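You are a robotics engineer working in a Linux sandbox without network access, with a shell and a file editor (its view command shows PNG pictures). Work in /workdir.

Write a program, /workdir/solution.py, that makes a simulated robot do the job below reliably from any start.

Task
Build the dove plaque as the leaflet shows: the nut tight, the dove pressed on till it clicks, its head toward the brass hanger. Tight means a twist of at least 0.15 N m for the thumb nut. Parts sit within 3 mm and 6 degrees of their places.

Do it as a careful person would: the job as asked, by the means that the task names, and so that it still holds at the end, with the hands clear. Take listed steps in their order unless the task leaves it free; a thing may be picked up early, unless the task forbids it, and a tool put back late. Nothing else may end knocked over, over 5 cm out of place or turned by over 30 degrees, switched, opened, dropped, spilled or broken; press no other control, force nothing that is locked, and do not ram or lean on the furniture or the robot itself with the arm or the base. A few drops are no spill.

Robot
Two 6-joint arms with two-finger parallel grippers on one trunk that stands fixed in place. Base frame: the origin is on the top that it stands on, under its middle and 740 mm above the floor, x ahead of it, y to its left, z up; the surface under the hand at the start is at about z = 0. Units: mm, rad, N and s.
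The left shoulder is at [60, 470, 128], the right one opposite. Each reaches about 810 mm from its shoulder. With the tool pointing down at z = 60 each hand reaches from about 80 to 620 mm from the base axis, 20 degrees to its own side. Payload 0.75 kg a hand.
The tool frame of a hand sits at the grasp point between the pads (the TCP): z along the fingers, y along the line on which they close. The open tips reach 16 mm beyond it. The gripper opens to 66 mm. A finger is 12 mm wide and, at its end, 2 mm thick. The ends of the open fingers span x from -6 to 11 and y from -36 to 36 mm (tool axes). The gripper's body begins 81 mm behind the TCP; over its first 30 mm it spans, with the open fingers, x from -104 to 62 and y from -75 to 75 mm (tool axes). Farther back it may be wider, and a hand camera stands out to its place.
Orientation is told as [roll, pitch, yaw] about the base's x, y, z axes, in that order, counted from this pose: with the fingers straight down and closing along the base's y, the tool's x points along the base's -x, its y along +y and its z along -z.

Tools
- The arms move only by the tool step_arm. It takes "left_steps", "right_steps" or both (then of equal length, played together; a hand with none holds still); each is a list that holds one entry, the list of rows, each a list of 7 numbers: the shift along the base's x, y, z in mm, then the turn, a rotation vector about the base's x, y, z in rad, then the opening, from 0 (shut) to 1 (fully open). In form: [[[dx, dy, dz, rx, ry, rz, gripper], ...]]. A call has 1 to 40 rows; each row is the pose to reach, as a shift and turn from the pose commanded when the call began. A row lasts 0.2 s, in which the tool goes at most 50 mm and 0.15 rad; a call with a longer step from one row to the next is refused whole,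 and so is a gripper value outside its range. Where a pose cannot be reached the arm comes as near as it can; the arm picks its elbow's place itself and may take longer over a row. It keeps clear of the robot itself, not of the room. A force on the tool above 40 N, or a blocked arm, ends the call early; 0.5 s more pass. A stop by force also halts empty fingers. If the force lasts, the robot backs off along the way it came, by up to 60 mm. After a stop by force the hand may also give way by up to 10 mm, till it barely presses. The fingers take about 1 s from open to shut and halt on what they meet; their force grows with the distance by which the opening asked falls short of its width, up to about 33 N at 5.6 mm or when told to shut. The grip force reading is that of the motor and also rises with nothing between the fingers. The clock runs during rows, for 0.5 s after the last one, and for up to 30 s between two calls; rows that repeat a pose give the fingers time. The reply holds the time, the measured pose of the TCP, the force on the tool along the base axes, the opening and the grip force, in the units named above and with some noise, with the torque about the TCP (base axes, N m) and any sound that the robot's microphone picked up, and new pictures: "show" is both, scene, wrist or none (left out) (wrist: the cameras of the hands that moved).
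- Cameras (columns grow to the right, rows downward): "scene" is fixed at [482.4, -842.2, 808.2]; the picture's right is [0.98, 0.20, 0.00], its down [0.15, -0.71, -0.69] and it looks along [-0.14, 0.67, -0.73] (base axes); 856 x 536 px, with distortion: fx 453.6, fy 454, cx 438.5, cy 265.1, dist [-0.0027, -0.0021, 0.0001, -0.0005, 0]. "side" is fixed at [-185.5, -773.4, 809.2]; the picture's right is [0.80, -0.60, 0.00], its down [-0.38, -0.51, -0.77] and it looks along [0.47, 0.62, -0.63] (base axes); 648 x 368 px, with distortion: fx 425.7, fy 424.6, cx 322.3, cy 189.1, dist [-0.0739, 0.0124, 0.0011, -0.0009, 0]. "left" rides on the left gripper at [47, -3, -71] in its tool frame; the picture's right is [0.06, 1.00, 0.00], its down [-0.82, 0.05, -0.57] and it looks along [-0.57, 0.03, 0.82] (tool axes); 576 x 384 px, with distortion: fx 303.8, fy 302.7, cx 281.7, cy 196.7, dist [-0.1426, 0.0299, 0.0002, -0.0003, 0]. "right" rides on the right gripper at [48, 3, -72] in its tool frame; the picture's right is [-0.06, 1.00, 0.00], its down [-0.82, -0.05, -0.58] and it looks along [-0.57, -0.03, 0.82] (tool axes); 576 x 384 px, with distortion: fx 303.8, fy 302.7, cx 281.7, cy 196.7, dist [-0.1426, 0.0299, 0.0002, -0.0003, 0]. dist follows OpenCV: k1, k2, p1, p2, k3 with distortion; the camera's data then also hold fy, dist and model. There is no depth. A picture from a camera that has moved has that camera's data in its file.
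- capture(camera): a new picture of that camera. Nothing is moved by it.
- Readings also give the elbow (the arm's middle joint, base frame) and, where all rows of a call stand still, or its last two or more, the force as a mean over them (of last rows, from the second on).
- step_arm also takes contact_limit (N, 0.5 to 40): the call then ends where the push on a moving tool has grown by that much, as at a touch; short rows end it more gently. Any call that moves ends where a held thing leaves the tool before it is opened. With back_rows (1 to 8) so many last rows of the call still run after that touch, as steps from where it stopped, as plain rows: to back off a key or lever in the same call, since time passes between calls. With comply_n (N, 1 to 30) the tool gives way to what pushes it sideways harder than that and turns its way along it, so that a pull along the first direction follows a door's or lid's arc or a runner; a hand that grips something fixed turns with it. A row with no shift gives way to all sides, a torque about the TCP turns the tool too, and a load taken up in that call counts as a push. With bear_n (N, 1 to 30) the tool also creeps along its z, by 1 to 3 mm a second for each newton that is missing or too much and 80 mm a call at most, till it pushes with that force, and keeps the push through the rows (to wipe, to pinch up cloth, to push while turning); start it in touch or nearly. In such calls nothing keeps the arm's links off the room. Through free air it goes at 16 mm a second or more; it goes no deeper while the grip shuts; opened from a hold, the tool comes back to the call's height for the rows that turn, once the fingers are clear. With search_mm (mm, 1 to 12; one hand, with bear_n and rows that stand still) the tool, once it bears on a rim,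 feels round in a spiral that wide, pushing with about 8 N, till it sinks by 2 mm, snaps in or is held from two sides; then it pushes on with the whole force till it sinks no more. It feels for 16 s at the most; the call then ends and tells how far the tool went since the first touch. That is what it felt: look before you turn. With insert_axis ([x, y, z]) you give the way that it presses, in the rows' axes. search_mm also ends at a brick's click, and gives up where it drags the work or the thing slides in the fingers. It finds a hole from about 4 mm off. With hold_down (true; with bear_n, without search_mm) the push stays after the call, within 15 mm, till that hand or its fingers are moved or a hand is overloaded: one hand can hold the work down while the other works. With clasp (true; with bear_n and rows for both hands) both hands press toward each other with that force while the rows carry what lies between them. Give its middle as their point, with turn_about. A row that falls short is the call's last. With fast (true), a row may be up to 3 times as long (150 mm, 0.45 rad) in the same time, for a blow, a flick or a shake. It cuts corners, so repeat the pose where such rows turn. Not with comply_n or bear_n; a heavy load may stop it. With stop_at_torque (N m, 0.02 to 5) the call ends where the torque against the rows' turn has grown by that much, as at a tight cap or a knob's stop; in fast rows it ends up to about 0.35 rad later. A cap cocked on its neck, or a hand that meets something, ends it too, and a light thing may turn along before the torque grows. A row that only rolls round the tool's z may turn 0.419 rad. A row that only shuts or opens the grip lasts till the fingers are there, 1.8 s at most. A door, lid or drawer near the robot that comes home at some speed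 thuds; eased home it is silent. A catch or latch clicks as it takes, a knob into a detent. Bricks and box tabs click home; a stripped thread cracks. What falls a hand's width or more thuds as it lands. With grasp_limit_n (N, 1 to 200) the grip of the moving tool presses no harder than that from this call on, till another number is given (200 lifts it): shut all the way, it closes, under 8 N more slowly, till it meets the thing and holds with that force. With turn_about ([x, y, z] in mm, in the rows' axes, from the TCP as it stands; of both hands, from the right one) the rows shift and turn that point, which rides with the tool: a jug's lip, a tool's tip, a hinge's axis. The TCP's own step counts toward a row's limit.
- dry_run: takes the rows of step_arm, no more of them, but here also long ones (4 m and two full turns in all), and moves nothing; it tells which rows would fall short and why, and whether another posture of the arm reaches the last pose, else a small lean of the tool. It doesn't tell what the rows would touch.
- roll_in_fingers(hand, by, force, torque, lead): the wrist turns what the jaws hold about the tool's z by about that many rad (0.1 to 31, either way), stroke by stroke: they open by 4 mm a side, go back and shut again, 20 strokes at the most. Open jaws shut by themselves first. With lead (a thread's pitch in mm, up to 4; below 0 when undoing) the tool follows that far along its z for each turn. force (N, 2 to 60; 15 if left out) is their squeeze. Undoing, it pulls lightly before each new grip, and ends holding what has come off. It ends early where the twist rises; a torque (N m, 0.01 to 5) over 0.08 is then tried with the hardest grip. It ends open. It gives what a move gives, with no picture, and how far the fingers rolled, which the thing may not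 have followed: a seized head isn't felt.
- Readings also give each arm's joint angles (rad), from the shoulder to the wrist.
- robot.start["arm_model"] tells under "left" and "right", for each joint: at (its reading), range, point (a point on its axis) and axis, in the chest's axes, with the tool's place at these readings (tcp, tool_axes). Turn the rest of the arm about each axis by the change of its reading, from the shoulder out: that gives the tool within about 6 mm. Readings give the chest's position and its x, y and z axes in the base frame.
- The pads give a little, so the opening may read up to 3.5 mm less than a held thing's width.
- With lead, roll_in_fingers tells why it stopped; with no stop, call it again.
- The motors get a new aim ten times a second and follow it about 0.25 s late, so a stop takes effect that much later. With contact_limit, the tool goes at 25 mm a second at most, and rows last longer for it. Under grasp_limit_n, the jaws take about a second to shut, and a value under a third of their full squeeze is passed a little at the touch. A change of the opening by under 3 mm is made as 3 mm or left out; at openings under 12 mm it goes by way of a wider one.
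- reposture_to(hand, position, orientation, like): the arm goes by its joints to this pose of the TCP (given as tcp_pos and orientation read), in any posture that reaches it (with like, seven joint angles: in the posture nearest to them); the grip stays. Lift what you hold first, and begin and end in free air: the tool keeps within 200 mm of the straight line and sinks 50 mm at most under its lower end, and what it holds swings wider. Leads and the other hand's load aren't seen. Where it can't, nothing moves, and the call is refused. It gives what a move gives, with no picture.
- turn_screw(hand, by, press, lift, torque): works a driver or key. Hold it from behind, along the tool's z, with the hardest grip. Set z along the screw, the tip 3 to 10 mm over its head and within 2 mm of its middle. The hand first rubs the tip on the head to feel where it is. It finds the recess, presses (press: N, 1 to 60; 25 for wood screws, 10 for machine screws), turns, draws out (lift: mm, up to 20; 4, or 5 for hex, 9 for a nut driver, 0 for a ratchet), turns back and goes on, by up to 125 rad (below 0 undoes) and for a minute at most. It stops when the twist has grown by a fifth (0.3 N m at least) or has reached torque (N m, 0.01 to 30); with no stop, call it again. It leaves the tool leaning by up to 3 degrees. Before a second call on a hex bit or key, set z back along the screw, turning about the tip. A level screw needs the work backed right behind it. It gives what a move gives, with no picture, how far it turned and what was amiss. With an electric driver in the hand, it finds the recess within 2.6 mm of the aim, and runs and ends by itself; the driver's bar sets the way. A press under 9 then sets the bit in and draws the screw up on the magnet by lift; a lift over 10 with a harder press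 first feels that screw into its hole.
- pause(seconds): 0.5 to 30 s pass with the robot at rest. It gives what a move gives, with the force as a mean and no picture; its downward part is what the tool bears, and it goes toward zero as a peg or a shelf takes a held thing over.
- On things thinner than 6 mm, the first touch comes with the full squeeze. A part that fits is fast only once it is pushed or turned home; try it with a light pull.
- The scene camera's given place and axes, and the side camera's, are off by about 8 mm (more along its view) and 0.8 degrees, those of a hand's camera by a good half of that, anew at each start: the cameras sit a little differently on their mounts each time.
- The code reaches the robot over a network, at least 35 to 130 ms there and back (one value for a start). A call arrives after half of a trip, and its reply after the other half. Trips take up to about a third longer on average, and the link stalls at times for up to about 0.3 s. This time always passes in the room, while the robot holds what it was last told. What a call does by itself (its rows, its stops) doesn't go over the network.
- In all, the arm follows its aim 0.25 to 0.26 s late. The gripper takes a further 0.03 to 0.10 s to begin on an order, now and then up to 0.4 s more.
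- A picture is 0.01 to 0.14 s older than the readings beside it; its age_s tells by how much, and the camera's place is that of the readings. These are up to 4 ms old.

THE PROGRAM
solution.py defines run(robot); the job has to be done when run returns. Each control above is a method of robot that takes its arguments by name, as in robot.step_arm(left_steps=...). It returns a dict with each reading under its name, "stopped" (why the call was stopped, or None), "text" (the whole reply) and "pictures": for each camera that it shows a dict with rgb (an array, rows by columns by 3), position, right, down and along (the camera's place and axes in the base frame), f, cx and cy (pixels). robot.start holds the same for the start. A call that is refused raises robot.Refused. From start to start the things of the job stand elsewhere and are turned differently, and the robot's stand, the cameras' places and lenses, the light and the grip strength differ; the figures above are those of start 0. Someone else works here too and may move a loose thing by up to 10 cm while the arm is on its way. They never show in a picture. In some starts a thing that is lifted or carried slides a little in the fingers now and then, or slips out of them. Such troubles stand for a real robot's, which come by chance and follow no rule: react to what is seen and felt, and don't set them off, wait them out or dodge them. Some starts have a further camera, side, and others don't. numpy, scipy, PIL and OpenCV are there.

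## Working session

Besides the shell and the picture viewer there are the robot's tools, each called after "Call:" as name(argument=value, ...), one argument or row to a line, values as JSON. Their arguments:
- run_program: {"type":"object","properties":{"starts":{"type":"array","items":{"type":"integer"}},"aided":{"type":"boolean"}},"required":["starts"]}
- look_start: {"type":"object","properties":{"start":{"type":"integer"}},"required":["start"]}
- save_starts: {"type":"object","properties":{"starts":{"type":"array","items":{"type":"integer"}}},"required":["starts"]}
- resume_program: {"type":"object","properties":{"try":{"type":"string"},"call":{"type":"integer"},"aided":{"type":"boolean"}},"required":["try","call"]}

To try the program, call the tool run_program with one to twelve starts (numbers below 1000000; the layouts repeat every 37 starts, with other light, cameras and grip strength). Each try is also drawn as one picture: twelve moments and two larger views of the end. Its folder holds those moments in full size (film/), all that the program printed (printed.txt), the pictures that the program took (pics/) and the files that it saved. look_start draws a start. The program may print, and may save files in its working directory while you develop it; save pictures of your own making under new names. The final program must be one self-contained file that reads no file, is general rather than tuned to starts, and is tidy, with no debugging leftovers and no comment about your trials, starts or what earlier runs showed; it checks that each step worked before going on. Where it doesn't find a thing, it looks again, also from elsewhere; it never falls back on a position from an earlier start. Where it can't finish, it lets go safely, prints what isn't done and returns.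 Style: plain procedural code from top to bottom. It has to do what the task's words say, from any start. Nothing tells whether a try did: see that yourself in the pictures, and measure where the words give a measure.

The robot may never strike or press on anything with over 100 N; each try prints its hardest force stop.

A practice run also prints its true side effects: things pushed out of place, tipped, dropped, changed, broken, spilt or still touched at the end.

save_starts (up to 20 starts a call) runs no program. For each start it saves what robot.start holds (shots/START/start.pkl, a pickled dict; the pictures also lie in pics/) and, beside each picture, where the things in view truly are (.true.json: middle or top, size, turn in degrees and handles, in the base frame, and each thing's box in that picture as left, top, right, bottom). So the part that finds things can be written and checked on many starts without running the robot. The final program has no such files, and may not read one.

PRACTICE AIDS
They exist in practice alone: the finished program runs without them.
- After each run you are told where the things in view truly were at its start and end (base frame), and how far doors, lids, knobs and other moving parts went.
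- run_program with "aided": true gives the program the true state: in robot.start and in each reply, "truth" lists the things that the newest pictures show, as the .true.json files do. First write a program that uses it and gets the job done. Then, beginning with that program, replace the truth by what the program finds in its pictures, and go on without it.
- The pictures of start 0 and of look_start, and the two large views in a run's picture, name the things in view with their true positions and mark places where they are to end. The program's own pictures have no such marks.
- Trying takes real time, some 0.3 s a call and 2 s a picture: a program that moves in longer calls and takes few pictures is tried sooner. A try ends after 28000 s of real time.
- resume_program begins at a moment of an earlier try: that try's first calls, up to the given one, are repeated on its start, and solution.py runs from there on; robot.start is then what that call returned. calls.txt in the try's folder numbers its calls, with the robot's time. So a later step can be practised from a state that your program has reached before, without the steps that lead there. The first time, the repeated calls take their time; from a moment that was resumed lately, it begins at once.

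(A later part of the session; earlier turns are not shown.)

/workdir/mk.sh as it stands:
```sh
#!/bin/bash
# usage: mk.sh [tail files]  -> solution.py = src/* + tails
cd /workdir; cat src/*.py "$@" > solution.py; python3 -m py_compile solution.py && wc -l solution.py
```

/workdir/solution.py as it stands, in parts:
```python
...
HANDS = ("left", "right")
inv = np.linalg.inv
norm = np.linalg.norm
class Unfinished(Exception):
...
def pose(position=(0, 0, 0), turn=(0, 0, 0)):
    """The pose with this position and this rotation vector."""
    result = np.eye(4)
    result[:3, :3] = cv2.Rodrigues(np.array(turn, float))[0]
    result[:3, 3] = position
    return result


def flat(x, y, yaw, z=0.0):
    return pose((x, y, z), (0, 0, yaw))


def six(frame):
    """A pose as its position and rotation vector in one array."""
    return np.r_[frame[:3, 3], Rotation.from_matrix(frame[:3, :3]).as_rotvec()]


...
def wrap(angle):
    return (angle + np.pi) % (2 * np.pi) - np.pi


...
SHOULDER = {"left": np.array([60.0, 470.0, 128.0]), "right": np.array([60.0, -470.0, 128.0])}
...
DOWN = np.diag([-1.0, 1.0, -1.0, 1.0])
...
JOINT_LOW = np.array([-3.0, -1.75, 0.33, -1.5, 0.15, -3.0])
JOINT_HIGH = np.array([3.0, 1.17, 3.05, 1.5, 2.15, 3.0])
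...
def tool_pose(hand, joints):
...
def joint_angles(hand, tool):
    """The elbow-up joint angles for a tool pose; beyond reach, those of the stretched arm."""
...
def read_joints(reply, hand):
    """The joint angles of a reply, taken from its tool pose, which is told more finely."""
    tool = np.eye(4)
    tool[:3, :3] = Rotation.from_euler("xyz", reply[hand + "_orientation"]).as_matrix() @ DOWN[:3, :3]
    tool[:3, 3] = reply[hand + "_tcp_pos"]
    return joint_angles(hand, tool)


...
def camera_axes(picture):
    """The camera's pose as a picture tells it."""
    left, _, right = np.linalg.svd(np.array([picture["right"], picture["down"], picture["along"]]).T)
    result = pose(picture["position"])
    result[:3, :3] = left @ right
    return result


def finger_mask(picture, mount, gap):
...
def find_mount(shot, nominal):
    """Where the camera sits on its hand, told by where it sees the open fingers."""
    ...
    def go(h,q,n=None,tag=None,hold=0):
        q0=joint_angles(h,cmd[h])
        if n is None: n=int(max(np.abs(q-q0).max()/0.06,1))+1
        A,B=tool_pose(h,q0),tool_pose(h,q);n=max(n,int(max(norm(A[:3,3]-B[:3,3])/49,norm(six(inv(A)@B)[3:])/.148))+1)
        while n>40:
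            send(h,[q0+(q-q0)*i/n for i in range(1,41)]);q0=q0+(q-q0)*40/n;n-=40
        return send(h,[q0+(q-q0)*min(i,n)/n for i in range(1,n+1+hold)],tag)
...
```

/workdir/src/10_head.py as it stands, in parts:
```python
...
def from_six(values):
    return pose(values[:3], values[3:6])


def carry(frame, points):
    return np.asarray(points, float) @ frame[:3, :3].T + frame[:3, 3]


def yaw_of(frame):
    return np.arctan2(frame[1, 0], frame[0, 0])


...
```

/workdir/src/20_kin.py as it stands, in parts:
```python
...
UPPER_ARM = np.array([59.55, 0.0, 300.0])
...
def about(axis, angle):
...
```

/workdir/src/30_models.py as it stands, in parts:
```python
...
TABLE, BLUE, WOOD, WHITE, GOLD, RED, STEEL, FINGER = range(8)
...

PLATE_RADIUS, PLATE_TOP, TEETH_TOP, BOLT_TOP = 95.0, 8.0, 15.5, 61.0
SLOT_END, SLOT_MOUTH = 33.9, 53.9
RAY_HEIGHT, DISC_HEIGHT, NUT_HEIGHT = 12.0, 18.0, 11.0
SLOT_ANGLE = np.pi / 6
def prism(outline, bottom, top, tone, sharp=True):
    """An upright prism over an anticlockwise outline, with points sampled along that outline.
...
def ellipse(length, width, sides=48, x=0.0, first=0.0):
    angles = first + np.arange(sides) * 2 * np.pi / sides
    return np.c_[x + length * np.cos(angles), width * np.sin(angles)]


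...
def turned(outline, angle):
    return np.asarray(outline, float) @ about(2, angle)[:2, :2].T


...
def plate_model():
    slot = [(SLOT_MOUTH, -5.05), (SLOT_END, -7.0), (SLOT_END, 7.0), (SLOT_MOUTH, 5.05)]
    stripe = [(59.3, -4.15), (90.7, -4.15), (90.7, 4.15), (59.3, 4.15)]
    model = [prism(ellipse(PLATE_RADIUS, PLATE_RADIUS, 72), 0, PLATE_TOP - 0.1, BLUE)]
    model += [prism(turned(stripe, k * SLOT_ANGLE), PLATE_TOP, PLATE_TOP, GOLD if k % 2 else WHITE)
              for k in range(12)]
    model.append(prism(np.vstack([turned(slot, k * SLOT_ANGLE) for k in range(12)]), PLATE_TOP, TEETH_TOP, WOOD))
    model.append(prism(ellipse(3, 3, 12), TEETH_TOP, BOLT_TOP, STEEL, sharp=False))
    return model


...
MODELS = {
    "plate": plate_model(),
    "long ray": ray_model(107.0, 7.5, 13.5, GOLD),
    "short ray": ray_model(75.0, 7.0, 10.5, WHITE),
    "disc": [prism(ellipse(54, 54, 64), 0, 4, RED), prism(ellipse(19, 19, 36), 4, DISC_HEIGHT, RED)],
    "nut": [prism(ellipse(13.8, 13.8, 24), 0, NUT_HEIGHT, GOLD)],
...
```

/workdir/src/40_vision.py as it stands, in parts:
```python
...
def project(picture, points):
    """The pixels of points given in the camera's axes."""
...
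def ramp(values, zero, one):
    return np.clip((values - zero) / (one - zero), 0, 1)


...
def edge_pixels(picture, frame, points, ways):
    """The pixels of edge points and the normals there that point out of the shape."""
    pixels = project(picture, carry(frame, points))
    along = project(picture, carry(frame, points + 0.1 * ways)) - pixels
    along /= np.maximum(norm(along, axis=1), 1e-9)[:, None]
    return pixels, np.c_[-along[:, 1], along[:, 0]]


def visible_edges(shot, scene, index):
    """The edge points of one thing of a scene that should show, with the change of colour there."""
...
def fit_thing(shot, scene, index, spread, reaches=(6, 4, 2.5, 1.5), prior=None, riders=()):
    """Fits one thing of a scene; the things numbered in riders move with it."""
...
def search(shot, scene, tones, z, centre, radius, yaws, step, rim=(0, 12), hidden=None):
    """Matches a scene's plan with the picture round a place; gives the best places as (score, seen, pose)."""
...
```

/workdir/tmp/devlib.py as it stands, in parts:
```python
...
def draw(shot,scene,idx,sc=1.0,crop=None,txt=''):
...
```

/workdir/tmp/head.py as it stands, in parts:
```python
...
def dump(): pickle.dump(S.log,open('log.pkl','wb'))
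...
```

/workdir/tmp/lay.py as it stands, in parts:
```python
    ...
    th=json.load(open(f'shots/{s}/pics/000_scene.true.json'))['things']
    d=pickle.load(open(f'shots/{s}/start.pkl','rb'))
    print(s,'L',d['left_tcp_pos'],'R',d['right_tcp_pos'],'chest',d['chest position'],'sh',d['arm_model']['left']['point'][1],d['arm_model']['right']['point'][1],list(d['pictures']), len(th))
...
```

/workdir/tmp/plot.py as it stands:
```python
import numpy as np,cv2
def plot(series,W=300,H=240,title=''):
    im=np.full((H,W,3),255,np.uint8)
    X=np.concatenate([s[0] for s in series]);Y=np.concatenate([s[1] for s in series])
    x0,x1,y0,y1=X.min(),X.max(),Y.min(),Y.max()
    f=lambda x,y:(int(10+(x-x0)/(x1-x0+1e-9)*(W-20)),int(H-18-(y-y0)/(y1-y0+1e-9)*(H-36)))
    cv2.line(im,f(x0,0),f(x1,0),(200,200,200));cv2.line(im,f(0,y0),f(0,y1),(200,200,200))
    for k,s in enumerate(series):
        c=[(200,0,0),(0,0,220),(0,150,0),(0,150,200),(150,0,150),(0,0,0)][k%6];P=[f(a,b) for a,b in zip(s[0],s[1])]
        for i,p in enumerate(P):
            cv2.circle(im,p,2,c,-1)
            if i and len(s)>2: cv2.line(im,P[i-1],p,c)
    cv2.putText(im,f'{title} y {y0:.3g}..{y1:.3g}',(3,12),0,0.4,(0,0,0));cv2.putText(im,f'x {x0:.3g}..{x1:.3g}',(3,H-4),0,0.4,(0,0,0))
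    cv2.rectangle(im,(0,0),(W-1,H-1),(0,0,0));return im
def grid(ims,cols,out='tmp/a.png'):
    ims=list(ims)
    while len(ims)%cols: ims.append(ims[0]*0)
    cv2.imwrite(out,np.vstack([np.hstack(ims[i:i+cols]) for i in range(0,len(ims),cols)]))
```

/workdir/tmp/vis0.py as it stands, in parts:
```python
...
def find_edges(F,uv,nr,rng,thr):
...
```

```bash
cd /workdir
cat > src/50_arms.py <<'EOF'
# ---------------------------------------------------------------- moving the arms
# A joint trails its command by its play. An arm's record keeps how far each command leads at
# present, and every move takes that play up in the direction in which the joint is to go.

def true_tool(arm, joints, errors=None):
    """Where the tool truly is at these readings."""
    return tool_pose(arm.hand, joints + joint_errors(joints, arm.errors if errors is None else errors))


def joint_errors(joints, errors):
    return errors[:6]


def aim(arm, tool):
    """The readings at which the tool truly has this pose."""
    joints = joint_angles(arm.hand, tool)
    return wrap(joints - joint_errors(joints - joint_errors(joints, arm.errors), arm.errors))


def play(arm, joints):
    reach = norm(tool_pose(arm.hand, joints)[:2, 3] - SHOULDER[arm.hand][:2])
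    return np.array([3, 0.046 * reach, 8, 3, 6, 3]) / 1000


def take_readings(arm, reply):
    arm.reply = reply
    arm.joints = read_joints(reply, arm.hand)
    arm.tool = true_tool(arm, arm.joints)
    arm.gap = reply[arm.hand + "_finger_gap"]


def send(arm, commands, **options):
    """Plays a list of joint commands as rows; tells whether it ran through."""
    for first in range(0, len(commands), 40):
        base = tool_pose(arm.hand, arm.joints + arm.lead)
        part = commands[first:first + 40]
        tools = [tool_pose(arm.hand, joints) for joints in part]
        rows = [[*(tool[:3, 3] - base[:3, 3]).tolist(), *six(tool @ inv(base))[3:].tolist(), arm.grip] for tool in tools]
        take_readings(arm, arm.robot.step_arm(**{arm.hand + "_steps": [rows]}, **options))
        if arm.reply["stopped"]:
            arm.lead = np.zeros(6)
            return False
        arm.lead = part[-1] - arm.joints
    return True


def move_joints(arm, stations, step=40.0, free=True, **options):
    """Goes through a list of readings. In free air, the joints that have moved tell their lead anew."""
    commands, lead, start = [arm.joints + arm.lead], arm.lead, arm.joints
    for here, there in zip([start] + stations, stations):
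        going = abs(there - here) > 0.002
        lead = np.where(going, np.sign(there - here) * play(arm, there), np.clip(lead, *np.outer((-1, 1), play(arm, there))))
        for count in range(1, 200):
            leg = np.linspace(here, there, count + 1)[1:] + lead
            leg[0] = leg[0] if count < 12 else (commands[-1] + leg[1]) / 2
            tools = [tool_pose(arm.hand, joints) for joints in (commands[-1], *leg)]
            strides = np.array([six(inv(a) @ b) for a, b in zip(tools, tools[1:])])
            length = norm(tool_pose(arm.hand, there)[:3, 3] - tool_pose(arm.hand, here)[:3, 3])
            if count * step >= length and norm(strides[:, :3], axis=1).max() < 49 and norm(strides[:, 3:], axis=1).max() < 0.147:
                break
        commands += list(leg)
    done = send(arm, commands[1:], **options)
    if done and free:
        gain = min(1.0, 0.3 + 3 * abs(arm.joints - start).max())
        arm.lead += gain * (abs(there - here) > 0.01) * (lead - arm.lead)
    return done


def move(arm, *tools, **options):
    return move_joints(arm, [aim(arm, tool) for tool in tools], **options)


def settle(arm, tool):
    """Brings the tool finely to a pose close by, with a dying wiggle that frees the joints of their friction."""
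    joints = aim(arm, tool)
    swing = play(arm, joints) * (3.3, 2.0, -3.0, 4.0, 4.0, 4.0)
    if send(arm, [joints + swing * size for size in (-0.5, 0.9, -0.82, 0.74, -0.66, 0.58, -0.5, 0.42, -0.34, 0, 0)]):
        arm.lead *= 0.35


def set_grip(arm, gap, **options):
    arm.grip = gap / 66
    send(arm, [arm.joints + arm.lead], **options)


def look(arm):
    """A picture from the arm's camera with all that is known about it."""
    picture = arm.robot.capture(camera=arm.hand)["pictures"][arm.hand]
    return make_shot(arm, picture)


def make_shot(arm, picture):
    return Record(picture=picture, rgb=picture["rgb"].astype(np.float32), hand=arm.hand, joints=arm.joints, gap=arm.gap,
                  camera=arm.tool @ arm.mount, fingers=finger_mask(picture, arm.mount, arm.gap), maps=None)


def new_arm(robot, hand):
    picture = robot.start["pictures"][hand]
    arm = Record(robot=robot, hand=hand, errors=np.zeros(6), lead=np.zeros(6), grip=1.0, held=None)
    take_readings(arm, robot.start)
    arm.mount = inv(tool_pose(hand, arm.joints)) @ camera_axes(picture)
    arm.mount, share = find_mount(make_shot(arm, picture), arm.mount)
    return arm


EOF
cat > dev/log.py <<'EOF'

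import pickle, os, time
np.set_printoptions(precision=2,suppress=True,linewidth=200)
DEV=Record(n=0,truth={},robot=None)
class Spy:
    def __init__(s,robot):
        s.r=robot;s.start=robot.start;s.Refused=robot.Refused;s.note(robot.start);s.calls=0
    def note(s,reply):
        if 'truth' in reply and reply.get('pictures'): DEV.truth=reply['truth']
    def __getattr__(s,name):
        def f(**kw):
            r=getattr(s.r,name)(**kw);s.calls+=1;s.note(r)
            if r.get('stopped'): print('  [call',s.calls,name,'STOPPED:',r['stopped'],']')
            return r
        return f
_make_shot=make_shot
def make_shot(arm,picture):
    s=_make_shot(arm,picture);s.n=DEV.n;DEV.n+=1
    d=dict(vars(s));d.pop('rgb');d.pop('fingers');p=dict(picture);p['rgb']=cv2.imencode('.png',p['rgb'])[1];d['picture']=p
    d['mount']=arm.mount;d['truth']=DEV.truth;d['tag']=getattr(DEV,'tag',None);d['call']=getattr(arm.robot,'calls',0)
    pickle.dump(d,open(f'shot{s.n:03d}.pkl','wb'))
    return s
def true_pose(t):
    x,y,z=t['centre'];a=np.radians(t['yaw']);n=t['name']
    if n=='back plate': return flat(x,y,a+np.pi/2)@pose((-22,0,0))
    if n=='long ray': return flat(x,y,a)@pose((-53.5,0,0))
    if n=='short ray': return flat(x,y,a)@pose((-37.5,0,0))
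    if n=='wooden dove': return flat(x,y,a+np.pi/2)@pose((2.3,0,0))
    return flat(x,y,a)
KIND={'back plate':'plate','long ray':'long ray','short ray':'short ray','clamp disc':'disc','thumb nut':'nut','wooden dove':'dove'}
EOF
cat > dev/exp3.py <<'EOF'

def run(robot):
    robot=Spy(robot)
    arms={h:new_arm(robot,h) for h in HANDS}
    plate=true_pose([t for t in DEV.truth if t['name']=='back plate'][0])
    park={h:flat(300,s*430,0,250)@DOWN for h,s in zip(HANDS,(1,-1))}
    for h in HANDS: move(arms[h],park[h])
    rng=np.random.default_rng(1);rec=[]
    for h in HANDS:
        arm=arms[h];views=[];n=0
        while len(views)<22 and n<200000:
            n+=1
            tilt=rng.uniform(0,0.7)*(len(views)%2);a=rng.uniform(-np.pi,np.pi)
            T=pose((0,0,0),(tilt*np.cos(a),tilt*np.sin(a),0))@flat(0,0,rng.uniform(-np.pi,np.pi))@DOWN
            v=np.array([-0.27,rng.uniform(-.5,.5),1]);v/=norm(v);d=rng.uniform(210,420)
            T[:3,3]=plate[:3,3]-T[:3,:3]@(v*d+(47,0,-71))
            q=aim(arm,T);w=T[:3,3]-T[:3,2]*150
            if (q<JOINT_LOW+.15).any() or (q>JOINT_HIGH-.1).any() or T[2,3]<115 or abs(q[3])>0.9 or q[4]<.6: continue
            if min(T[0,3],w[0])<150 or max(T[0,3],w[0])>plate[0,3]+40 or norm(w[:2])<220: continue
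            views.append((q[5],q,T))
        for _,q,T in sorted(views,key=lambda v:v[0]):
            q0=arm.joints;move(arm,T);e1=arm.joints-q
            move(arm,T);e2=arm.joints-q
            rec.append((h,q0,q,e1,e2));look(arm)
            now=[t for t in DEV.truth if t['name']=='back plate']
        move(arm,park[h])
    pickle.dump(rec,open('rec.pkl','wb'))
EOF
./mk.sh dev/log.py dev/exp3.py
```

```text
648 solution.py
```

Call:
run_program(
  starts=[27,64,101,11],
  aided=true,
)

```text
start 27: the program ran to its end; ended at 119 s after 136 calls; force stops 0; side effects: none; picture: runs/009_start27/film.png
truly, at the start (base frame, mm): back plate middle [236.0, -13.0, 31.0], turned -102.0 degrees; long ray middle [48.0, 105.0, 6.0], turned -145.0 degrees; long ray middle [80.0, 329.0, 6.0], turned -26.0 degrees; long ray middle [235.0, 318.0, 6.0], turned 1.0 degrees; long ray middle [369.0, 138.0, 6.0], turned -150.0 degrees; long ray middle [401.0, 325.0, 6.0], turned -36.0 degrees; long ray middle [281.0, 254.0, 6.0], turned 177.0 degrees; short ray middle [340.0, -177.0, 6.0], turned -18.0 degrees; short ray middle [-44.0, -158.0, 6.0], turned -52.0 degrees; short ray middle [325.0, -451.0, 6.0], turned 83.0 degrees; short ray middle [252.0, -186.0, 6.0], turned 105.0 degrees; short ray middle [33.0, -346.0, 6.0], turned -11.0 degrees; short ray middle [472.0, -285.0, 6.0], turned 2.0 degrees; clamp disc middle [209.0, -371.0, 9.0], turned 97.0 degrees; thumb nut middle [160.0, -248.0, 6.0], turned -113.0 degrees; wooden dove middle [446.0, 464.0, 9.0], turned 23.0 degrees
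truly, at the end (base frame, mm): back plate middle [236.0, -13.0, 31.0], turned -102.0 degrees; long ray middle [48.0, 105.0, 6.0], turned -145.0 degrees; long ray middle [80.0, 329.0, 6.0], turned -26.0 degrees; long ray middle [235.0, 318.0, 6.0], turned 1.0 degrees; long ray middle [369.0, 138.0, 6.0], turned -150.0 degrees; long ray middle [401.0, 325.0, 6.0], turned -36.0 degrees; long ray middle [281.0, 254.0, 6.0], turned 177.0 degrees; short ray middle [340.0, -177.0, 6.0], turned -18.0 degrees; short ray middle [-44.0, -158.0, 6.0], turned -52.0 degrees; short ray middle [325.0, -451.0, 6.0], turned 83.0 degrees; short ray middle [252.0, -186.0, 6.0], turned 105.0 degrees; short ray middle [33.0, -346.0, 6.0], turned -11.0 degrees; short ray middle [472.0, -285.0, 6.0], turned 2.0 degrees; clamp disc middle [209.0, -371.0, 9.0], turned 97.0 degrees; thumb nut middle [160.0, -248.0, 6.0], turned -113.0 degrees; wooden dove middle [446.0, 464.0, 9.0], turned 23.0 degrees

start 64: the program ran to its end; ended at 120 s after 136 calls; force stops 0; side effects: none; picture: runs/009_start64/film.png
truly, at the start (base frame, mm): back plate middle [236.0, -13.0, 31.0], turned -102.0 degrees; long ray middle [48.0, 105.0, 6.0], turned -145.0 degrees; long ray middle [80.0, 329.0, 6.0], turned -26.0 degrees; long ray middle [235.0, 318.0, 6.0], turned 1.0 degrees; long ray middle [369.0, 138.0, 6.0], turned -150.0 degrees; long ray middle [401.0, 325.0, 6.0], turned -36.0 degrees; long ray middle [281.0, 254.0, 6.0], turned 177.0 degrees; short ray middle [340.0, -177.0, 6.0], turned -18.0 degrees; short ray middle [-44.0, -158.0, 6.0], turned -52.0 degrees; short ray middle [325.0, -451.0, 6.0], turned 83.0 degrees; short ray middle [252.0, -186.0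, 6.0], turned 105.0 degrees; short ray middle [33.0, -346.0, 6.0], turned -11.0 degrees; short ray middle [472.0, -285.0, 6.0], turned 2.0 degrees; clamp disc middle [209.0, -371.0, 9.0], turned 97.0 degrees; thumb nut middle [160.0, -248.0, 6.0], turned -113.0 degrees; wooden dove middle [446.0, 464.0, 9.0], turned 23.0 degrees
truly, at the end (base frame, mm): back plate middle [236.0, -13.0, 31.0], turned -102.0 degrees; long ray middle [48.0, 105.0, 6.0], turned -145.0 degrees; long ray middle [80.0, 329.0, 6.0], turned -26.0 degrees; long ray middle [235.0, 318.0, 6.0], turned 1.0 degrees; long ray middle [369.0, 138.0, 6.0], turned -150.0 degrees; long ray middle [401.0, 325.0, 6.0], turned -36.0 degrees; long ray middle [281.0, 254.0, 6.0], turned 177.0 degrees; short ray middle [340.0, -177.0, 6.0], turned -18.0 degrees; short ray middle [-44.0, -158.0, 6.0], turned -52.0 degrees; short ray middle [325.0, -451.0, 6.0], turned 83.0 degrees; short ray middle [252.0, -186.0, 6.0], turned 105.0 degrees; short ray middle [33.0, -346.0, 6.0], turned -11.0 degrees; short ray middle [472.0, -285.0, 6.0], turned 2.0 degrees; clamp disc middle [209.0, -371.0, 9.0], turned 97.0 degrees; thumb nut middle [160.0, -248.0, 6.0], turned -113.0 degrees; wooden dove middle [446.0, 464.0, 9.0], turned 23.0 degrees

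start 101: the program ran to its end; ended at 121 s after 136 calls; force stops 0; side effects: none; picture: runs/009_start101/film.png
truly, at the start (base frame, mm): back plate middle [236.0, -13.0, 31.0], turned -102.0 degrees; long ray middle [48.0, 105.0, 6.0], turned -145.0 degrees; long ray middle [80.0, 329.0, 6.0], turned -26.0 degrees; long ray middle [235.0, 318.0, 6.0], turned 1.0 degrees; long ray middle [369.0, 138.0, 6.0], turned -150.0 degrees; long ray middle [401.0, 325.0, 6.0], turned -36.0 degrees; long ray middle [281.0, 254.0, 6.0], turned 177.0 degrees; short ray middle [340.0, -177.0, 6.0], turned -18.0 degrees; short ray middle [-44.0, -158.0, 6.0], turned -52.0 degrees; short ray middle [325.0, -451.0, 6.0], turned 83.0 degrees; short ray middle [252.0, -186.0, 6.0], turned 105.0 degrees; short ray middle [33.0, -346.0, 6.0], turned -11.0 degrees; short ray middle [472.0, -285.0, 6.0], turned 2.0 degrees; clamp disc middle [209.0, -371.0, 9.0], turned 97.0 degrees; thumb nut middle [160.0, -248.0, 6.0], turned -113.0 degrees; wooden dove middle [446.0, 464.0, 9.0], turned 23.0 degrees
truly, at the end (base frame, mm): back plate middle [236.0, -13.0, 31.0], turned -102.0 degrees; long ray middle [48.0, 105.0, 6.0], turned -145.0 degrees; long ray middle [80.0, 329.0, 6.0], turned -26.0 degrees; long ray middle [235.0, 318.0, 6.0], turned 1.0 degrees; long ray middle [369.0, 138.0, 6.0], turned -150.0 degrees; long ray middle [401.0, 325.0, 6.0], turned -36.0 degrees; long ray middle [281.0, 254.0, 6.0], turned 177.0 degrees; short ray middle [340.0, -177.0, 6.0], turned -18.0 degrees; short ray middle [-44.0, -158.0, 6.0], turned -52.0 degrees; short ray middle [325.0, -451.0, 6.0], turned 83.0 degrees; short ray middle [252.0, -186.0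, 6.0], turned 105.0 degrees; short ray middle [33.0, -346.0, 6.0], turned -11.0 degrees; short ray middle [472.0, -285.0, 6.0], turned 2.0 degrees; clamp disc middle [209.0, -371.0, 9.0], turned 97.0 degrees; thumb nut middle [160.0, -248.0, 6.0], turned -113.0 degrees; wooden dove middle [446.0, 464.0, 9.0], turned 23.0 degrees

start 11: the program ran to its end; ended at 129 s after 136 calls; force stops 0; side effects: none; picture: runs/009_start11/film.png
truly, at the start (base frame, mm): back plate middle [212.0, 25.0, 31.0], turned 84.0 degrees; long ray middle [170.0, 192.0, 6.0], turned 14.0 degrees; long ray middle [187.0, 258.0, 6.0], turned 14.0 degrees; long ray middle [25.0, 210.0, 6.0], turned 99.0 degrees; long ray middle [389.0, 312.0, 6.0], turned 117.0 degrees; long ray middle [438.0, 109.0, 6.0], turned -115.0 degrees; long ray middle [304.0, 293.0, 6.0], turned 147.0 degrees; short ray middle [567.0, -175.0, 6.0], turned -11.0 degrees; short ray middle [204.0, -170.0, 6.0], turned 43.0 degrees; short ray middle [469.0, -193.0, 6.0], turned -125.0 degrees; short ray middle [355.0, -159.0, 6.0], turned 20.0 degrees; short ray middle [441.0, -54.0, 6.0], turned -116.0 degrees; short ray middle [325.0, -303.0, 6.0], turned -142.0 degrees; clamp disc middle [491.0, -421.0, 9.0], turned 160.0 degrees; thumb nut middle [436.0, -314.0, 6.0], turned 110.0 degrees; wooden dove middle [277.0, 437.0, 9.0], turned -48.0 degrees
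truly, at the end (base frame, mm): back plate middle [212.0, 25.0, 31.0], turned 84.0 degrees; long ray middle [170.0, 192.0, 6.0], turned 14.0 degrees; long ray middle [187.0, 258.0, 6.0], turned 14.0 degrees; long ray middle [25.0, 210.0, 6.0], turned 99.0 degrees; long ray middle [389.0, 312.0, 6.0], turned 117.0 degrees; long ray middle [438.0, 109.0, 6.0], turned -115.0 degrees; long ray middle [304.0, 293.0, 6.0], turned 147.0 degrees; short ray middle [567.0, -175.0, 6.0], turned -11.0 degrees; short ray middle [204.0, -170.0, 6.0], turned 43.0 degrees; short ray middle [469.0, -193.0, 6.0], turned -125.0 degrees; short ray middle [355.0, -159.0, 6.0], turned 20.0 degrees; short ray middle [441.0, -54.0, 6.0], turned -116.0 degrees; short ray middle [325.0, -303.0, 6.0], turned -142.0 degrees; clamp disc middle [491.0, -421.0, 9.0], turned 160.0 degrees; thumb nut middle [436.0, -314.0, 6.0], turned 110.0 degrees; wooden dove middle [277.0, 437.0, 9.0], turned -48.0 degrees
```

```bash
cd /workdir && cat >> tmp/devlib.py <<'EOF'
def load(run,n,mount=None):
    d=pickle.load(open(f'{run}/shot{n:03d}.pkl','rb'));s=Record(**d);s.picture['rgb']=cv2.imdecode(s.picture['rgb'],1)
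    s.rgb=s.picture['rgb'].astype(np.float32);s.fingers=finger_mask(s.picture,s.mount,s.gap);return s
def nshots(run): return len(glob.glob(run+'/shot*.pkl'))
EOF
cat > tmp/e3.py <<'EOF'
exec(open('tmp/devlib.py').read())
out={};ims=[]
for run in sorted(glob.glob('runs/009_*')):
    rec=pickle.load(open(run+'/rec.pkl','rb'))
    for k in (3,4):
        E=np.array([tool_pose(r[0],r[2]+r[k])[:3,3]-tool_pose(r[0],r[2])[:3,3] for r in rec]);print(run,'rms',np.sqrt((E**2).mean(0)),'max',abs(E).max(0),'joint rms',1000*np.sqrt((np.array([r[k] for r in rec])**2).mean(0)))
    for n in range(4,nshots(run)):
        sh=load(run,n);t=[t for t in sh.truth if t['name']=='back plate']
        if not t: continue
        Tp=true_pose(t[0])
        pl=search(sh,[(MODELS['plate'],np.eye(4))],[BLUE],8,Tp[:2,3],70,yaw_of(Tp)+np.radians([-9,-6,-3,0,3,6,9]),2)
        if not pl: print(run,n,'none');continue
        f=fit_thing(sh,[(MODELS['plate'],inv(sh.camera)@pl[0][2])],0,[30]*3+[.1]*3,(7,7,7,5,3,1.5,1.5))
        if f.share>0.7: out.setdefault((run,sh.hand),[]).append((sh.joints,sh.mount,f.frame,f.information,Tp,n))
        else: print(run,n,f.share,pl[0][:2]);ims.append(draw(sh,[(MODELS['plate'],f.frame)],[0],1,txt=f'{run} {n}'))
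pickle.dump(out,open('tmp/e3.pkl','wb'))
print({k:len(v) for k,v in out.items()})
if ims: grid(ims[:6],3)
EOF
python3 tmp/e3.py
```

```text
runs/009_start101 rms [1.55 2.11 5.91] max [ 4.    6.09 17.12] joint rms [ 5.67 10.02 20.41 13.55 13.87 11.17]
runs/009_start101 rms [1.09 1.22 2.06] max [3.34 3.41 4.99] joint rms [ 2.39  5.58 12.42  5.54  8.17  4.63]
runs/009_start11 rms [1.66 2.14 4.58] max [ 4.68  5.11 11.64] joint rms [ 5.19 13.14 22.07 13.16 14.32 12.12]
runs/009_start11 rms [1.33 1.12 1.85] max [4.63 3.52 7.66] joint rms [2.47 4.34 7.8  6.22 5.86 5.05]
runs/009_start27 rms [1.89 2.29 5.68] max [ 5.96  4.56 15.02] joint rms [ 6.66 10.15 23.28 14.42 14.79 12.85]
runs/009_start27 rms [1.19 1.26 2.31] max [2.96 4.07 4.95] joint rms [ 2.61  6.65 14.41  4.95  9.34  4.95]
runs/009_start64 rms [1.71 2.46 5.88] max [ 4.78  5.29 17.12] joint rms [ 6.15 12.   28.05 13.9  17.71 13.02]
runs/009_start64 rms [1.15 1.33 2.15] max [4.09 4.05 5.69] joint rms [ 2.92 10.82 20.96  6.26 11.79  4.82]
{('runs/009_start101', 'left'): 20, ('runs/009_start101', 'right'): 22, ('runs/009_start11', 'left'): 20, ('runs/009_start11', 'right'): 22, ('runs/009_start27', 'left'): 20, ('runs/009_start27', 'right'): 22, ('runs/009_start64', 'left'): 20, ('runs/009_start64', 'right'): 22}
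```

```bash
cd /workdir && cat > tmp/e4.py <<'EOF'
exec(open('tmp/devlib.py').read())
out=pickle.load(open('tmp/e3.pkl','rb'))
def torq(q):
    def U(q):
        up=about(2,q[0])@about(1,q[1]);fo=up@about(1,q[2]-np.pi/2);T=tool_pose('left',q)
        e=(up@UPPER_ARM)[2];w=e+300*fo[2,0]
        return 9.81e-3*(0.8*0.6*e+0.75*(e+0.6*(w-e))+1.0*(w+T[2,2]*85+T[2,0]*0))
    return np.array([-(U(q+d)-U(q-d))/2e-4 for d in np.eye(6)*1e-4])
def fit(k,use,show=False):
    h=k[1];D=out[k];tq=[torq(d[0]) for d in D]
    W=[np.linalg.cholesky(inv(inv(d[3]+1e-9*np.eye(6))*0.5+np.diag([.2**2]*3+[.001**2]*3))).T for d in D]
    def res(x,raw=False):
        r=[];P=D[0][4]@flat(x[12],x[13],x[14],x[15])
        for (q,M,F,I,Tp,n),t,w in zip(D,tq,W):
            qq=q+x[:6]+x[16:22]*t+x[22:28]*q+x[34:40]*np.tanh(t/0.1)
            C=from_six(x[28:34])@tool_pose(h,qq)@M@from_six(x[6:12])
            e=six(inv(F)@inv(C)@P);r.append(e if raw else w@e)
        if raw: return np.array(r)
        return np.r_[np.concatenate(r),x/sp]
    sp=np.r_[[.05]*6,[3]*3,[.006]*3,.5,.5,.01,.7,[.02 if 'c' in use else 1e-7]*6,[.02 if 'g' in use else 1e-7]*6,np.array([5,5,5,.02,.02,1e-6])*(1 if 'b' in use else 1e-5),[.02 if 's' in use else 1e-7]*6]
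    s=least_squares(lambda u:res(u*sp),np.zeros(40));x=s.x*sp;R=res(x,True)
    print(k[0][9:],h[0],use,'cost %.0f'%(2*s.cost),'rms',np.sqrt((R**2).mean(0))*[1,1,1,1000,1000,1000])
    if show: print('    off',x[:6]*1000,'mount',x[6:9],x[9:12]*1000,'plate',x[12:16],*(['\n    c',x[16:22]*1000] if 'c' in use else []),*(['g',x[22:28]*1000] if 'g' in use else []),*(['b',x[28:31],x[31:34]*1000] if 'b' in use else []),*(['s',x[34:]*1000] if 's' in use else []))
    return R
if __name__=='__main__':
  np.set_printoptions(precision=1)
  for k in list(out)[:3]:
    for use in ('','c','g','b','s','cgbs'): fit(k,use,use=='cgbs')
EOF
python3 tmp/e4.py
```

```text
start101 l  cost 254 rms [0.4 0.5 0.5 2.6 2.2 1. ]
start101 l c cost 209 rms [0.3 0.5 0.4 2.4 2.  0.9]
start101 l g cost 172 rms [0.3 0.4 0.4 2.5 2.  0.9]
start101 l b cost 229 rms [0.3 0.5 0.5 2.5 2.2 0.9]
start101 l s cost 249 rms [0.4 0.5 0.5 2.5 2.1 1. ]
start101 l cgbs cost 150 rms [0.3 0.3 0.4 2.4 1.9 0.9]
    off [ 22.8 -18.3   3.  -44.  -15.4 -30.6] mount [-0.  -2.2  1. ] [-8.4  1.1  0.3] plate [-0. -0.  0. -0.] 
    c [ 0.   1.2  0.1  2.  16.  -0. ] g [ 8.4  0.7  4.5  0.1  2.8 -0.1] b [0.5 1.1 0.5] [-2.7 -1.3  0. ] s [-0.  -2.9  0.5 -0.  -1.3  0. ]
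start101 r  cost 418 rms [0.4 0.5 0.6 3.1 3.6 1.3]
start101 r c cost 390 rms [0.3 0.5 0.5 3.1 3.5 1.2]
start101 r g cost 291 rms [0.3 0.3 0.4 3.3 3.2 1.1]
start101 r b cost 229 rms [0.2 0.3 0.5 3.1 2.3 1.1]
start101 r s cost 415 rms [0.3 0.5 0.6 3.1 3.6 1.3]
start101 r cgbs cost 145 rms [0.2 0.2 0.3 3.  2.4 0.9]
    off [ 12.7 -10.6 -15.9 -42.5 -28.1  11.2] mount [ 0.6 -1.6  0.6] [-4.6 -2.5 -1.7] plate [ 0. -0.  0. -0.] 
    c [ 0.   0.7  1.3  0.1  7.3 -0. ] g [ 5.5  3.4  5.4  0.5  3.8 -0.1] b [-4.5  1.2  0.5] [2.3 8.3 0. ] s [-0.  -1.7 -2.5  0.9 -0.7  0. ]
start11 l  cost 407 rms [0.4 0.5 0.7 2.1 2.7 0.9]
start11 l c cost 390 rms [0.4 0.5 0.7 2.1 2.6 0.9]
start11 l g cost 228 rms [0.3 0.3 0.5 2.3 2.5 0.8]
start11 l b cost 393 rms [0.4 0.5 0.7 2.  2.8 0.8]
start11 l s cost 381 rms [0.4 0.5 0.7 2.  2.7 0.9]
start11 l cgbs cost 195 rms [0.3 0.3 0.4 2.2 2.5 0.6]
    off [ -8.4 -23.5  -5.1  35.  -25.8 -16.7] mount [-0.5 -0.8  0.4] [-0.5  5.3  3.5] plate [-0.1  0.  -0.   0. ] 
    c [ 0.   4.7 -2.9 -3.6 -2.7 -0. ] g [  2.9 -23.5   8.6  -3.1   3.4  -0.2] b [-5.1  0.5 -0.7] [-0.9  1.3  0. ] s [ 0.  -3.8 -0.8 -1.   0.6  0. ]
```

```bash
cd /workdir && cat > tmp/e5.py <<'EOF'
__name__='x'
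exec(open('tmp/e4.py').read())
np.set_printoptions(precision=1)
for k in out: fit(k,'',True)
for k in out: fit(k,'c',True)
EOF
python3 tmp/e5.py | cut -c1-170
```

```text
start101 l  cost 254 rms [0.4 0.5 0.5 2.6 2.2 1. ]
    off [ 13.4 -12.9  10.7 -43.4 -14.3 -31.1] mount [-0.1 -1.4 -0.5] [-8.7  1.3  0.4] plate [ 0.8 -1.5  0.   1.1]
start101 r  cost 418 rms [0.4 0.5 0.6 3.1 3.6 1.3]
    off [ 24.6  -9.4   1.1 -37.7 -26.   14.2] mount [ 0.3 -1.1 -0.4] [-5.1 -2.  -1.2] plate [ 0.  -0.3  0.   1.7]
start11 l  cost 407 rms [0.4 0.5 0.7 2.1 2.7 0.9]
    off [-20.1  -7.7   8.   33.8 -27.2 -17.5] mount [-0.8 -0.6  0. ] [-0.7  5.8  3.9] plate [-0.2  0.3 -0.   0.6]
start11 r  cost 308 rms [0.3 0.3 0.6 2.6 3.2 0.8]
    off [  1.1  -0.4  -4.6  -3.2   8.7 -61.5] mount [ 0.4 -1.6  0.8] [-5.  -1.9 -2.5] plate [-0.1 -0.5 -0.   1. ]
start27 l  cost 205 rms [0.2 0.4 0.5 1.6 2.  0.9]
    off [ 13.7 -12.8  11.8 -43.7 -14.1 -25.3] mount [ 0.2 -0.2 -0.5] [ 3.  -1.5 -1.6] plate [ 0.6 -1.1  0.   0.8]
start27 r  cost 400 rms [0.4 0.6 0.7 1.6 3.3 1.1]
    off [ 24.2  -9.9   1.6 -37.4 -25.5  10.7] mount [-0.4 -1.5  0.2] [-5.4  4.   3.2] plate [ 0.  -0.3  0.   1. ]
start64 l  cost 287 rms [0.3 0.5 0.6 2.  2.3 0.9]
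    off [ 13.8 -13.6  11.9 -43.9 -14.5 -26.2] mount [ 0.4 -1.1 -0.1] [-3.4 -1.9 -1.9] plate [ 0.6 -1.1  0.   1. ]
start64 r  cost 464 rms [0.4 0.6 0.7 2.1 3.  1.2]
    off [ 24.   -8.2   0.2 -37.1 -25.7  12.6] mount [ 0.2 -1.2  0. ] [-3.4 -1.6 -0.9] plate [ 0.1 -0.1  0.   1.2]
start101 l c cost 209 rms [0.3 0.5 0.4 2.4 2.  0.9]
    off [ 14.3 -23.8  26.  -44.  -15.9 -31.6] mount [-0.  -2.   0.8] [-8.4  1.2  0.3] plate [ 0.3 -0.5  0.   0.4] 
    c [-0.   0.7 -2.1  3.8 10.4  0. ]
start101 r c cost 390 rms [0.3 0.5 0.5 3.1 3.5 1.2]
    off [ 24.4  -9.1 -12.  -37.3 -25.3  14.3] mount [ 0.4 -1.6  0.5] [-4.8 -2.2 -1.4] plate [0.1 0.1 0.  0.9] 
    c [-0.   0.1  2.7  1.7  2.9 -0. ]
start11 l c cost 390 rms [0.4 0.5 0.7 2.1 2.6 0.9]
    off [-20.4  -7.6  17.1  34.2 -28.1 -17.9] mount [-0.7 -0.7  0.2] [-0.7  5.7  3.8] plate [-0.3  0.4 -0.   0.4] 
    c [-0.   0.  -2.1 -2.   5.2 -0. ]
start11 r c cost 296 rms [0.3 0.3 0.6 2.5 3.1 0.8]
    off [  0.9  -8.9  -0.6  -3.1   8.9 -61.3] mount [ 0.4 -2.2  1.7] [-5.  -2.  -2.5] plate [ 0.2  0.5 -0.   0.8] 
    c [-0.   0.6 -0.   3.7  2.6  0. ]
start27 l c cost 185 rms [0.2 0.4 0.5 1.5 2.  0.7]
    off [ 14.3 -20.4  24.3 -44.1 -15.1 -25.8] mount [ 0.2 -0.8  0.5] [ 3.1 -1.6 -1.7] plate [ 0.3 -0.5  0.   0.2] 
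    c [-0.   0.5 -1.9  4.2  7.2  0. ]
start27 r c cost 379 rms [0.4 0.6 0.7 1.8 3.2 1.1]
    off [ 24.   -8.8  -7.4 -37.1 -25.3  10.6] mount [-0.4 -1.7  0.6] [-5.1  3.9  3.1] plate [0.1 0.  0.  0.6] 
    c [ 0.  -0.   1.8 -1.8  2.  -0. ]
start64 l c cost 254 rms [0.3 0.5 0.5 1.8 2.3 0.9]
    off [ 14.5 -22.6  25.5 -44.3 -15.9 -26.5] mount [ 0.4 -1.6  0.9] [-3.2 -2.  -1.9] plate [ 0.2 -0.4  0.   0.5] 
    c [-0.   0.6 -2.   2.7  8.6  0. ]
start64 r c cost 440 rms [0.4 0.6 0.7 2.2 2.9 1.2]
    off [ 23.8  -9.1  -5.4 -36.8 -25.8  12.6] mount [ 0.2 -1.7  0.7] [-3.  -1.8 -1.1] plate [0.1 0.  0.  0.5] 
    c [ 0.   0.1  1.3 -0.7  4.   0. ]
```

```bash
cd /workdir
cat >> tmp/devlib.py <<'EOF'
from scipy.spatial import cKDTree
def allpts(model): return np.vstack([np.insert(p.points,2,z,axis=1) for p in model for z in (p.top,p.bottom)])
def bundle(make,x,shots,frames,sp,spread=[30]*3+[.1]*3,iters=3,reach=1.5,names=None):
    x=np.array(x,float);x0=x.copy();sp=np.broadcast_to(sp,x.shape);pri=list(frames)
    for it in range(iters):
        m=make(x);A=allpts(m);tree=cKDTree(A);dA=[]
        for j in range(len(x)):
            d=np.zeros(len(x));d[j]=1e-6;B=allpts(make(x+d))
            if len(B)!=len(A): d=-d;B=allpts(make(x+d))
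            dA.append((B-A)/d[j])
        H=np.diag(1/sp**2);g=(x-x0)/sp**2;rs=[];sh=[]
        for i,s in enumerate(shots):
            f=fit_thing(s,[(m,frames[i])],0,spread,(3,reach),prior=pri[i]);frames[i]=F=f.frame;sh.append(f.share)
            P,W,C=visible_edges(s,[(m,F)],0)
            if len(P)<20: continue
            uv,n=edge_pixels(s.picture,F,P,W);o,st=find_edges(s.rgb,uv,n,C,reach);idx=tree.query(P)[1]
            w=ramp(st,3,9)/(1+(o/(0.4*reach))**2)**2
            Jx=np.array([((project(s.picture,carry(F,P+1e-3*d[idx]))-uv)*n).sum(1)*1e3 for d in dA]).T
            Jf=np.array([((project(s.picture,carry(F@from_six(d),P))-uv)*n).sum(1)*1e5 for d in np.eye(6)*1e-5]).T
            S=np.diag(1/np.array(spread,float)**2);Hff=Jf.T@(Jf*w[:,None])+S;Hxf=Jx.T@(Jf*w[:,None]);gf=-Jf.T@(w*o)+S@six(inv(pri[i])@F)
            H+=Jx.T@(Jx*w[:,None])-Hxf@np.linalg.solve(Hff,Hxf.T);g+=-Jx.T@(w*o)-Hxf@np.linalg.solve(Hff,gf);rs.append(np.sqrt((w*o*o).sum()/w.sum()))
        x-=np.linalg.solve(H,g)
    print('rms %.2f share %.2f'%(np.mean(rs),np.mean(sh)))
    if names: print(' '.join(f'{n}={v:.2f}({s:.2f})' for n,v,s in zip(names,x,np.sqrt(np.diag(inv(H))))))
    return x
EOF
cat > tmp/b1.py <<'EOF'
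exec(open('tmp/devlib.py').read())
out=pickle.load(open('tmp/e3.pkl','rb'))
def make(x):
    bot,tt,se,sm,we,wm,s0,s1,sw,sz=x
    slot=[(sm,-wm),(se,-we),(se,we),(sm,wm)];stripe=[(s0,-sw),(s1,-sw),(s1,sw),(s0,sw)]
    m=[prism(ellipse(95,95,72),bot,8,BLUE)]+[prism(turned(stripe,k*SLOT_ANGLE),sz,sz,GOLD if k%2 else WHITE) for k in range(12)]
    return m+[prism(np.vstack([turned(slot,k*SLOT_ANGLE) for k in range(12)]),8,tt,WOOD),prism(ellipse(3,3,12),15.5,61,STEEL,sharp=False)]
for k in list(out)[:6]:
    D=[d for d in out[k] if d[2][2,3]<330]
    bundle(make,[0,15.5,33.9,53.9,7,5.05,59.3,90.7,4.15,8.2],[load(k[0],d[5]) for d in D],[d[2] for d in D],[3]*9+[.02],names='bot tt se sm we wm s0 s1 sw sz'.split(),iters=4)
EOF
python3 tmp/b1.py
```

```text
rms 0.19 share 0.98
bot=1.01(0.25) tt=15.65(0.05) se=34.14(0.02) sm=54.24(0.03) we=6.92(0.03) wm=4.96(0.03) s0=59.34(0.03) s1=91.11(0.05) sw=4.28(0.01) sz=8.18(0.02)
rms 0.16 share 0.99
bot=-0.48(0.77) tt=15.69(0.05) se=34.13(0.02) sm=54.23(0.03) we=6.95(0.03) wm=5.00(0.03) s0=59.40(0.03) s1=91.13(0.04) sw=4.24(0.01) sz=8.19(0.02)
rms 0.17 share 0.97
bot=-0.78(0.29) tt=15.63(0.04) se=34.12(0.02) sm=54.25(0.03) we=7.01(0.03) wm=5.03(0.03) s0=59.53(0.04) s1=91.07(0.05) sw=4.14(0.01) sz=8.17(0.02)
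rms 0.16 share 0.98
bot=-2.32(1.09) tt=15.75(0.05) se=34.04(0.02) sm=54.16(0.03) we=7.06(0.03) wm=5.07(0.02) s0=59.52(0.03) s1=91.05(0.04) sw=4.14(0.01) sz=8.19(0.02)
rms 0.15 share 0.98
bot=-2.01(0.24) tt=15.75(0.04) se=34.07(0.02) sm=54.19(0.03) we=7.12(0.03) wm=5.13(0.03) s0=59.64(0.03) s1=91.22(0.04) sw=4.15(0.01) sz=8.18(0.02)
rms 0.15 share 0.99
bot=-1.53(0.77) tt=15.77(0.05) se=34.07(0.02) sm=54.19(0.03) we=7.13(0.03) wm=5.14(0.03) s0=59.63(0.03) s1=91.30(0.04) sw=4.19(0.01) sz=8.19(0.02)
```

```bash
cd /workdir && cat >> tmp/b1.py <<'EOF'
print('linear')
for k in list(out)[:6:2]:
    D=[d for d in out[k] if d[2][2,3]<330];S=[load(k[0],d[5]) for d in D]
    for s in S: s.rgb=(s.rgb/255)**2.2*400
    bundle(make,[0,15.5,33.9,53.9,7,5.05,59.3,90.7,4.15,8.2],S,[d[2] for d in D],[3]*9+[.02],names='bot tt se sm we wm s0 s1 sw sz'.split(),iters=4)
ims=[]
for k in list(out)[:6:2]:
    D=sorted(out[k],key=lambda d:d[2][2,3]-300*np.hypot(*(inv(d[2])[:2,3]/norm(d[2][:3,3]))))[:2]
    for d in D:
        s=load(k[0],d[5]);ims.append(draw(s,[(MODELS['plate'],d[2])],[],1,txt=str(d[5]))[::-1,::-1])
grid(ims,3)
EOF
sed -i 's/^for k in list(out)\[:6\]:/for k in []:/' tmp/b1.py; python3 tmp/b1.py
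```

```text
linear
rms 0.16 share 0.97
bot=-1.23(0.41) tt=15.90(0.04) se=33.96(0.02) sm=54.14(0.03) we=7.24(0.03) wm=5.14(0.03) s0=59.64(0.03) s1=91.29(0.04) sw=4.21(0.01) sz=8.23(0.02)
rms 0.15 share 0.97
bot=1.17(0.38) tt=15.81(0.04) se=34.00(0.02) sm=54.19(0.03) we=7.22(0.03) wm=5.16(0.03) s0=59.73(0.03) s1=91.26(0.04) sw=4.13(0.01) sz=8.22(0.02)
rms 0.15 share 0.98
bot=-2.61(0.25) tt=15.88(0.04) se=33.98(0.02) sm=54.14(0.03) we=7.27(0.03) wm=5.20(0.03) s0=59.79(0.03) s1=91.33(0.04) sw=4.12(0.01) sz=8.22(0.02)
```

View /workdir/tmp/a.png

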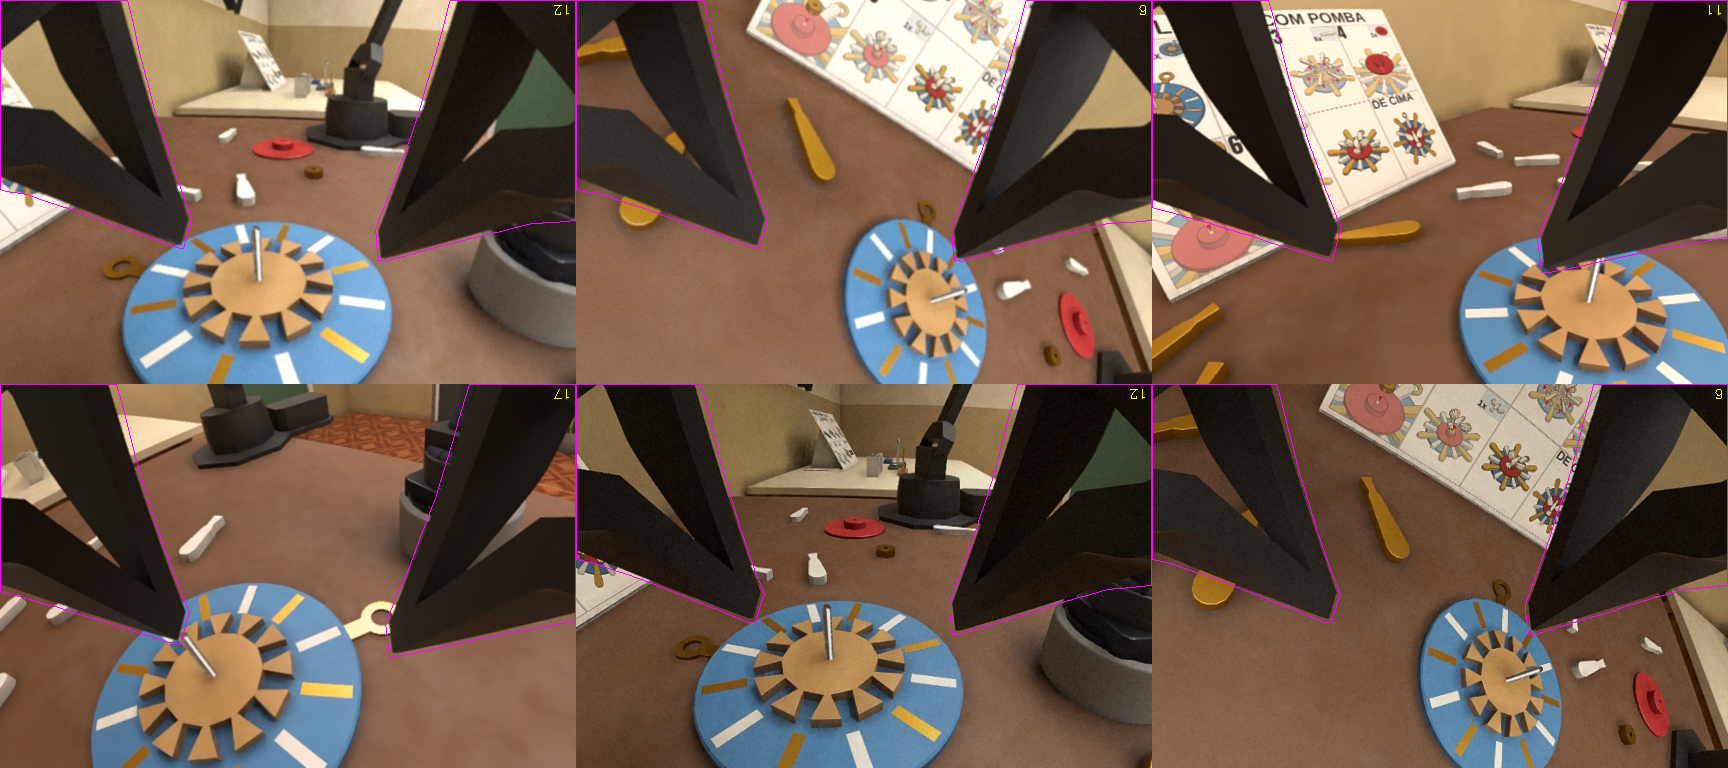

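```bash
cd /workdir && python3 - <<'EOF'
s=open('src/30_models.py').read()
s=s.replace("95.0, 8.0, 15.5, 61.0","94.7, 8.4, 16.0, 61.0").replace("33.9, 53.9","34.0, 54.05").replace("59.3,","59.35,").replace("90.7,","90.9,").replace("PLATE_TOP - 0.1","PLATE_TOP - 0.4")
open('src/30_models.py','w').write(s)
EOF
cat > tmp/l1.py <<'EOF'
exec(open('tmp/devlib.py').read())
import json
ims=[]
for s in (1,2,4,9,14,21):
    l=pickle.load(open(f'shots/{s}/start.pkl','rb'))
    p=l['pictures'].get('side',l['pictures']['scene']);im=cv2.resize(p['rgb'][...,::-1],(576,360));cv2.putText(im,str(s),(5,15),0,.5,(0,255,255));ims.append(im)
grid(ims,3)
EOF
python3 tmp/l1.py
```

```text
(no output)
```

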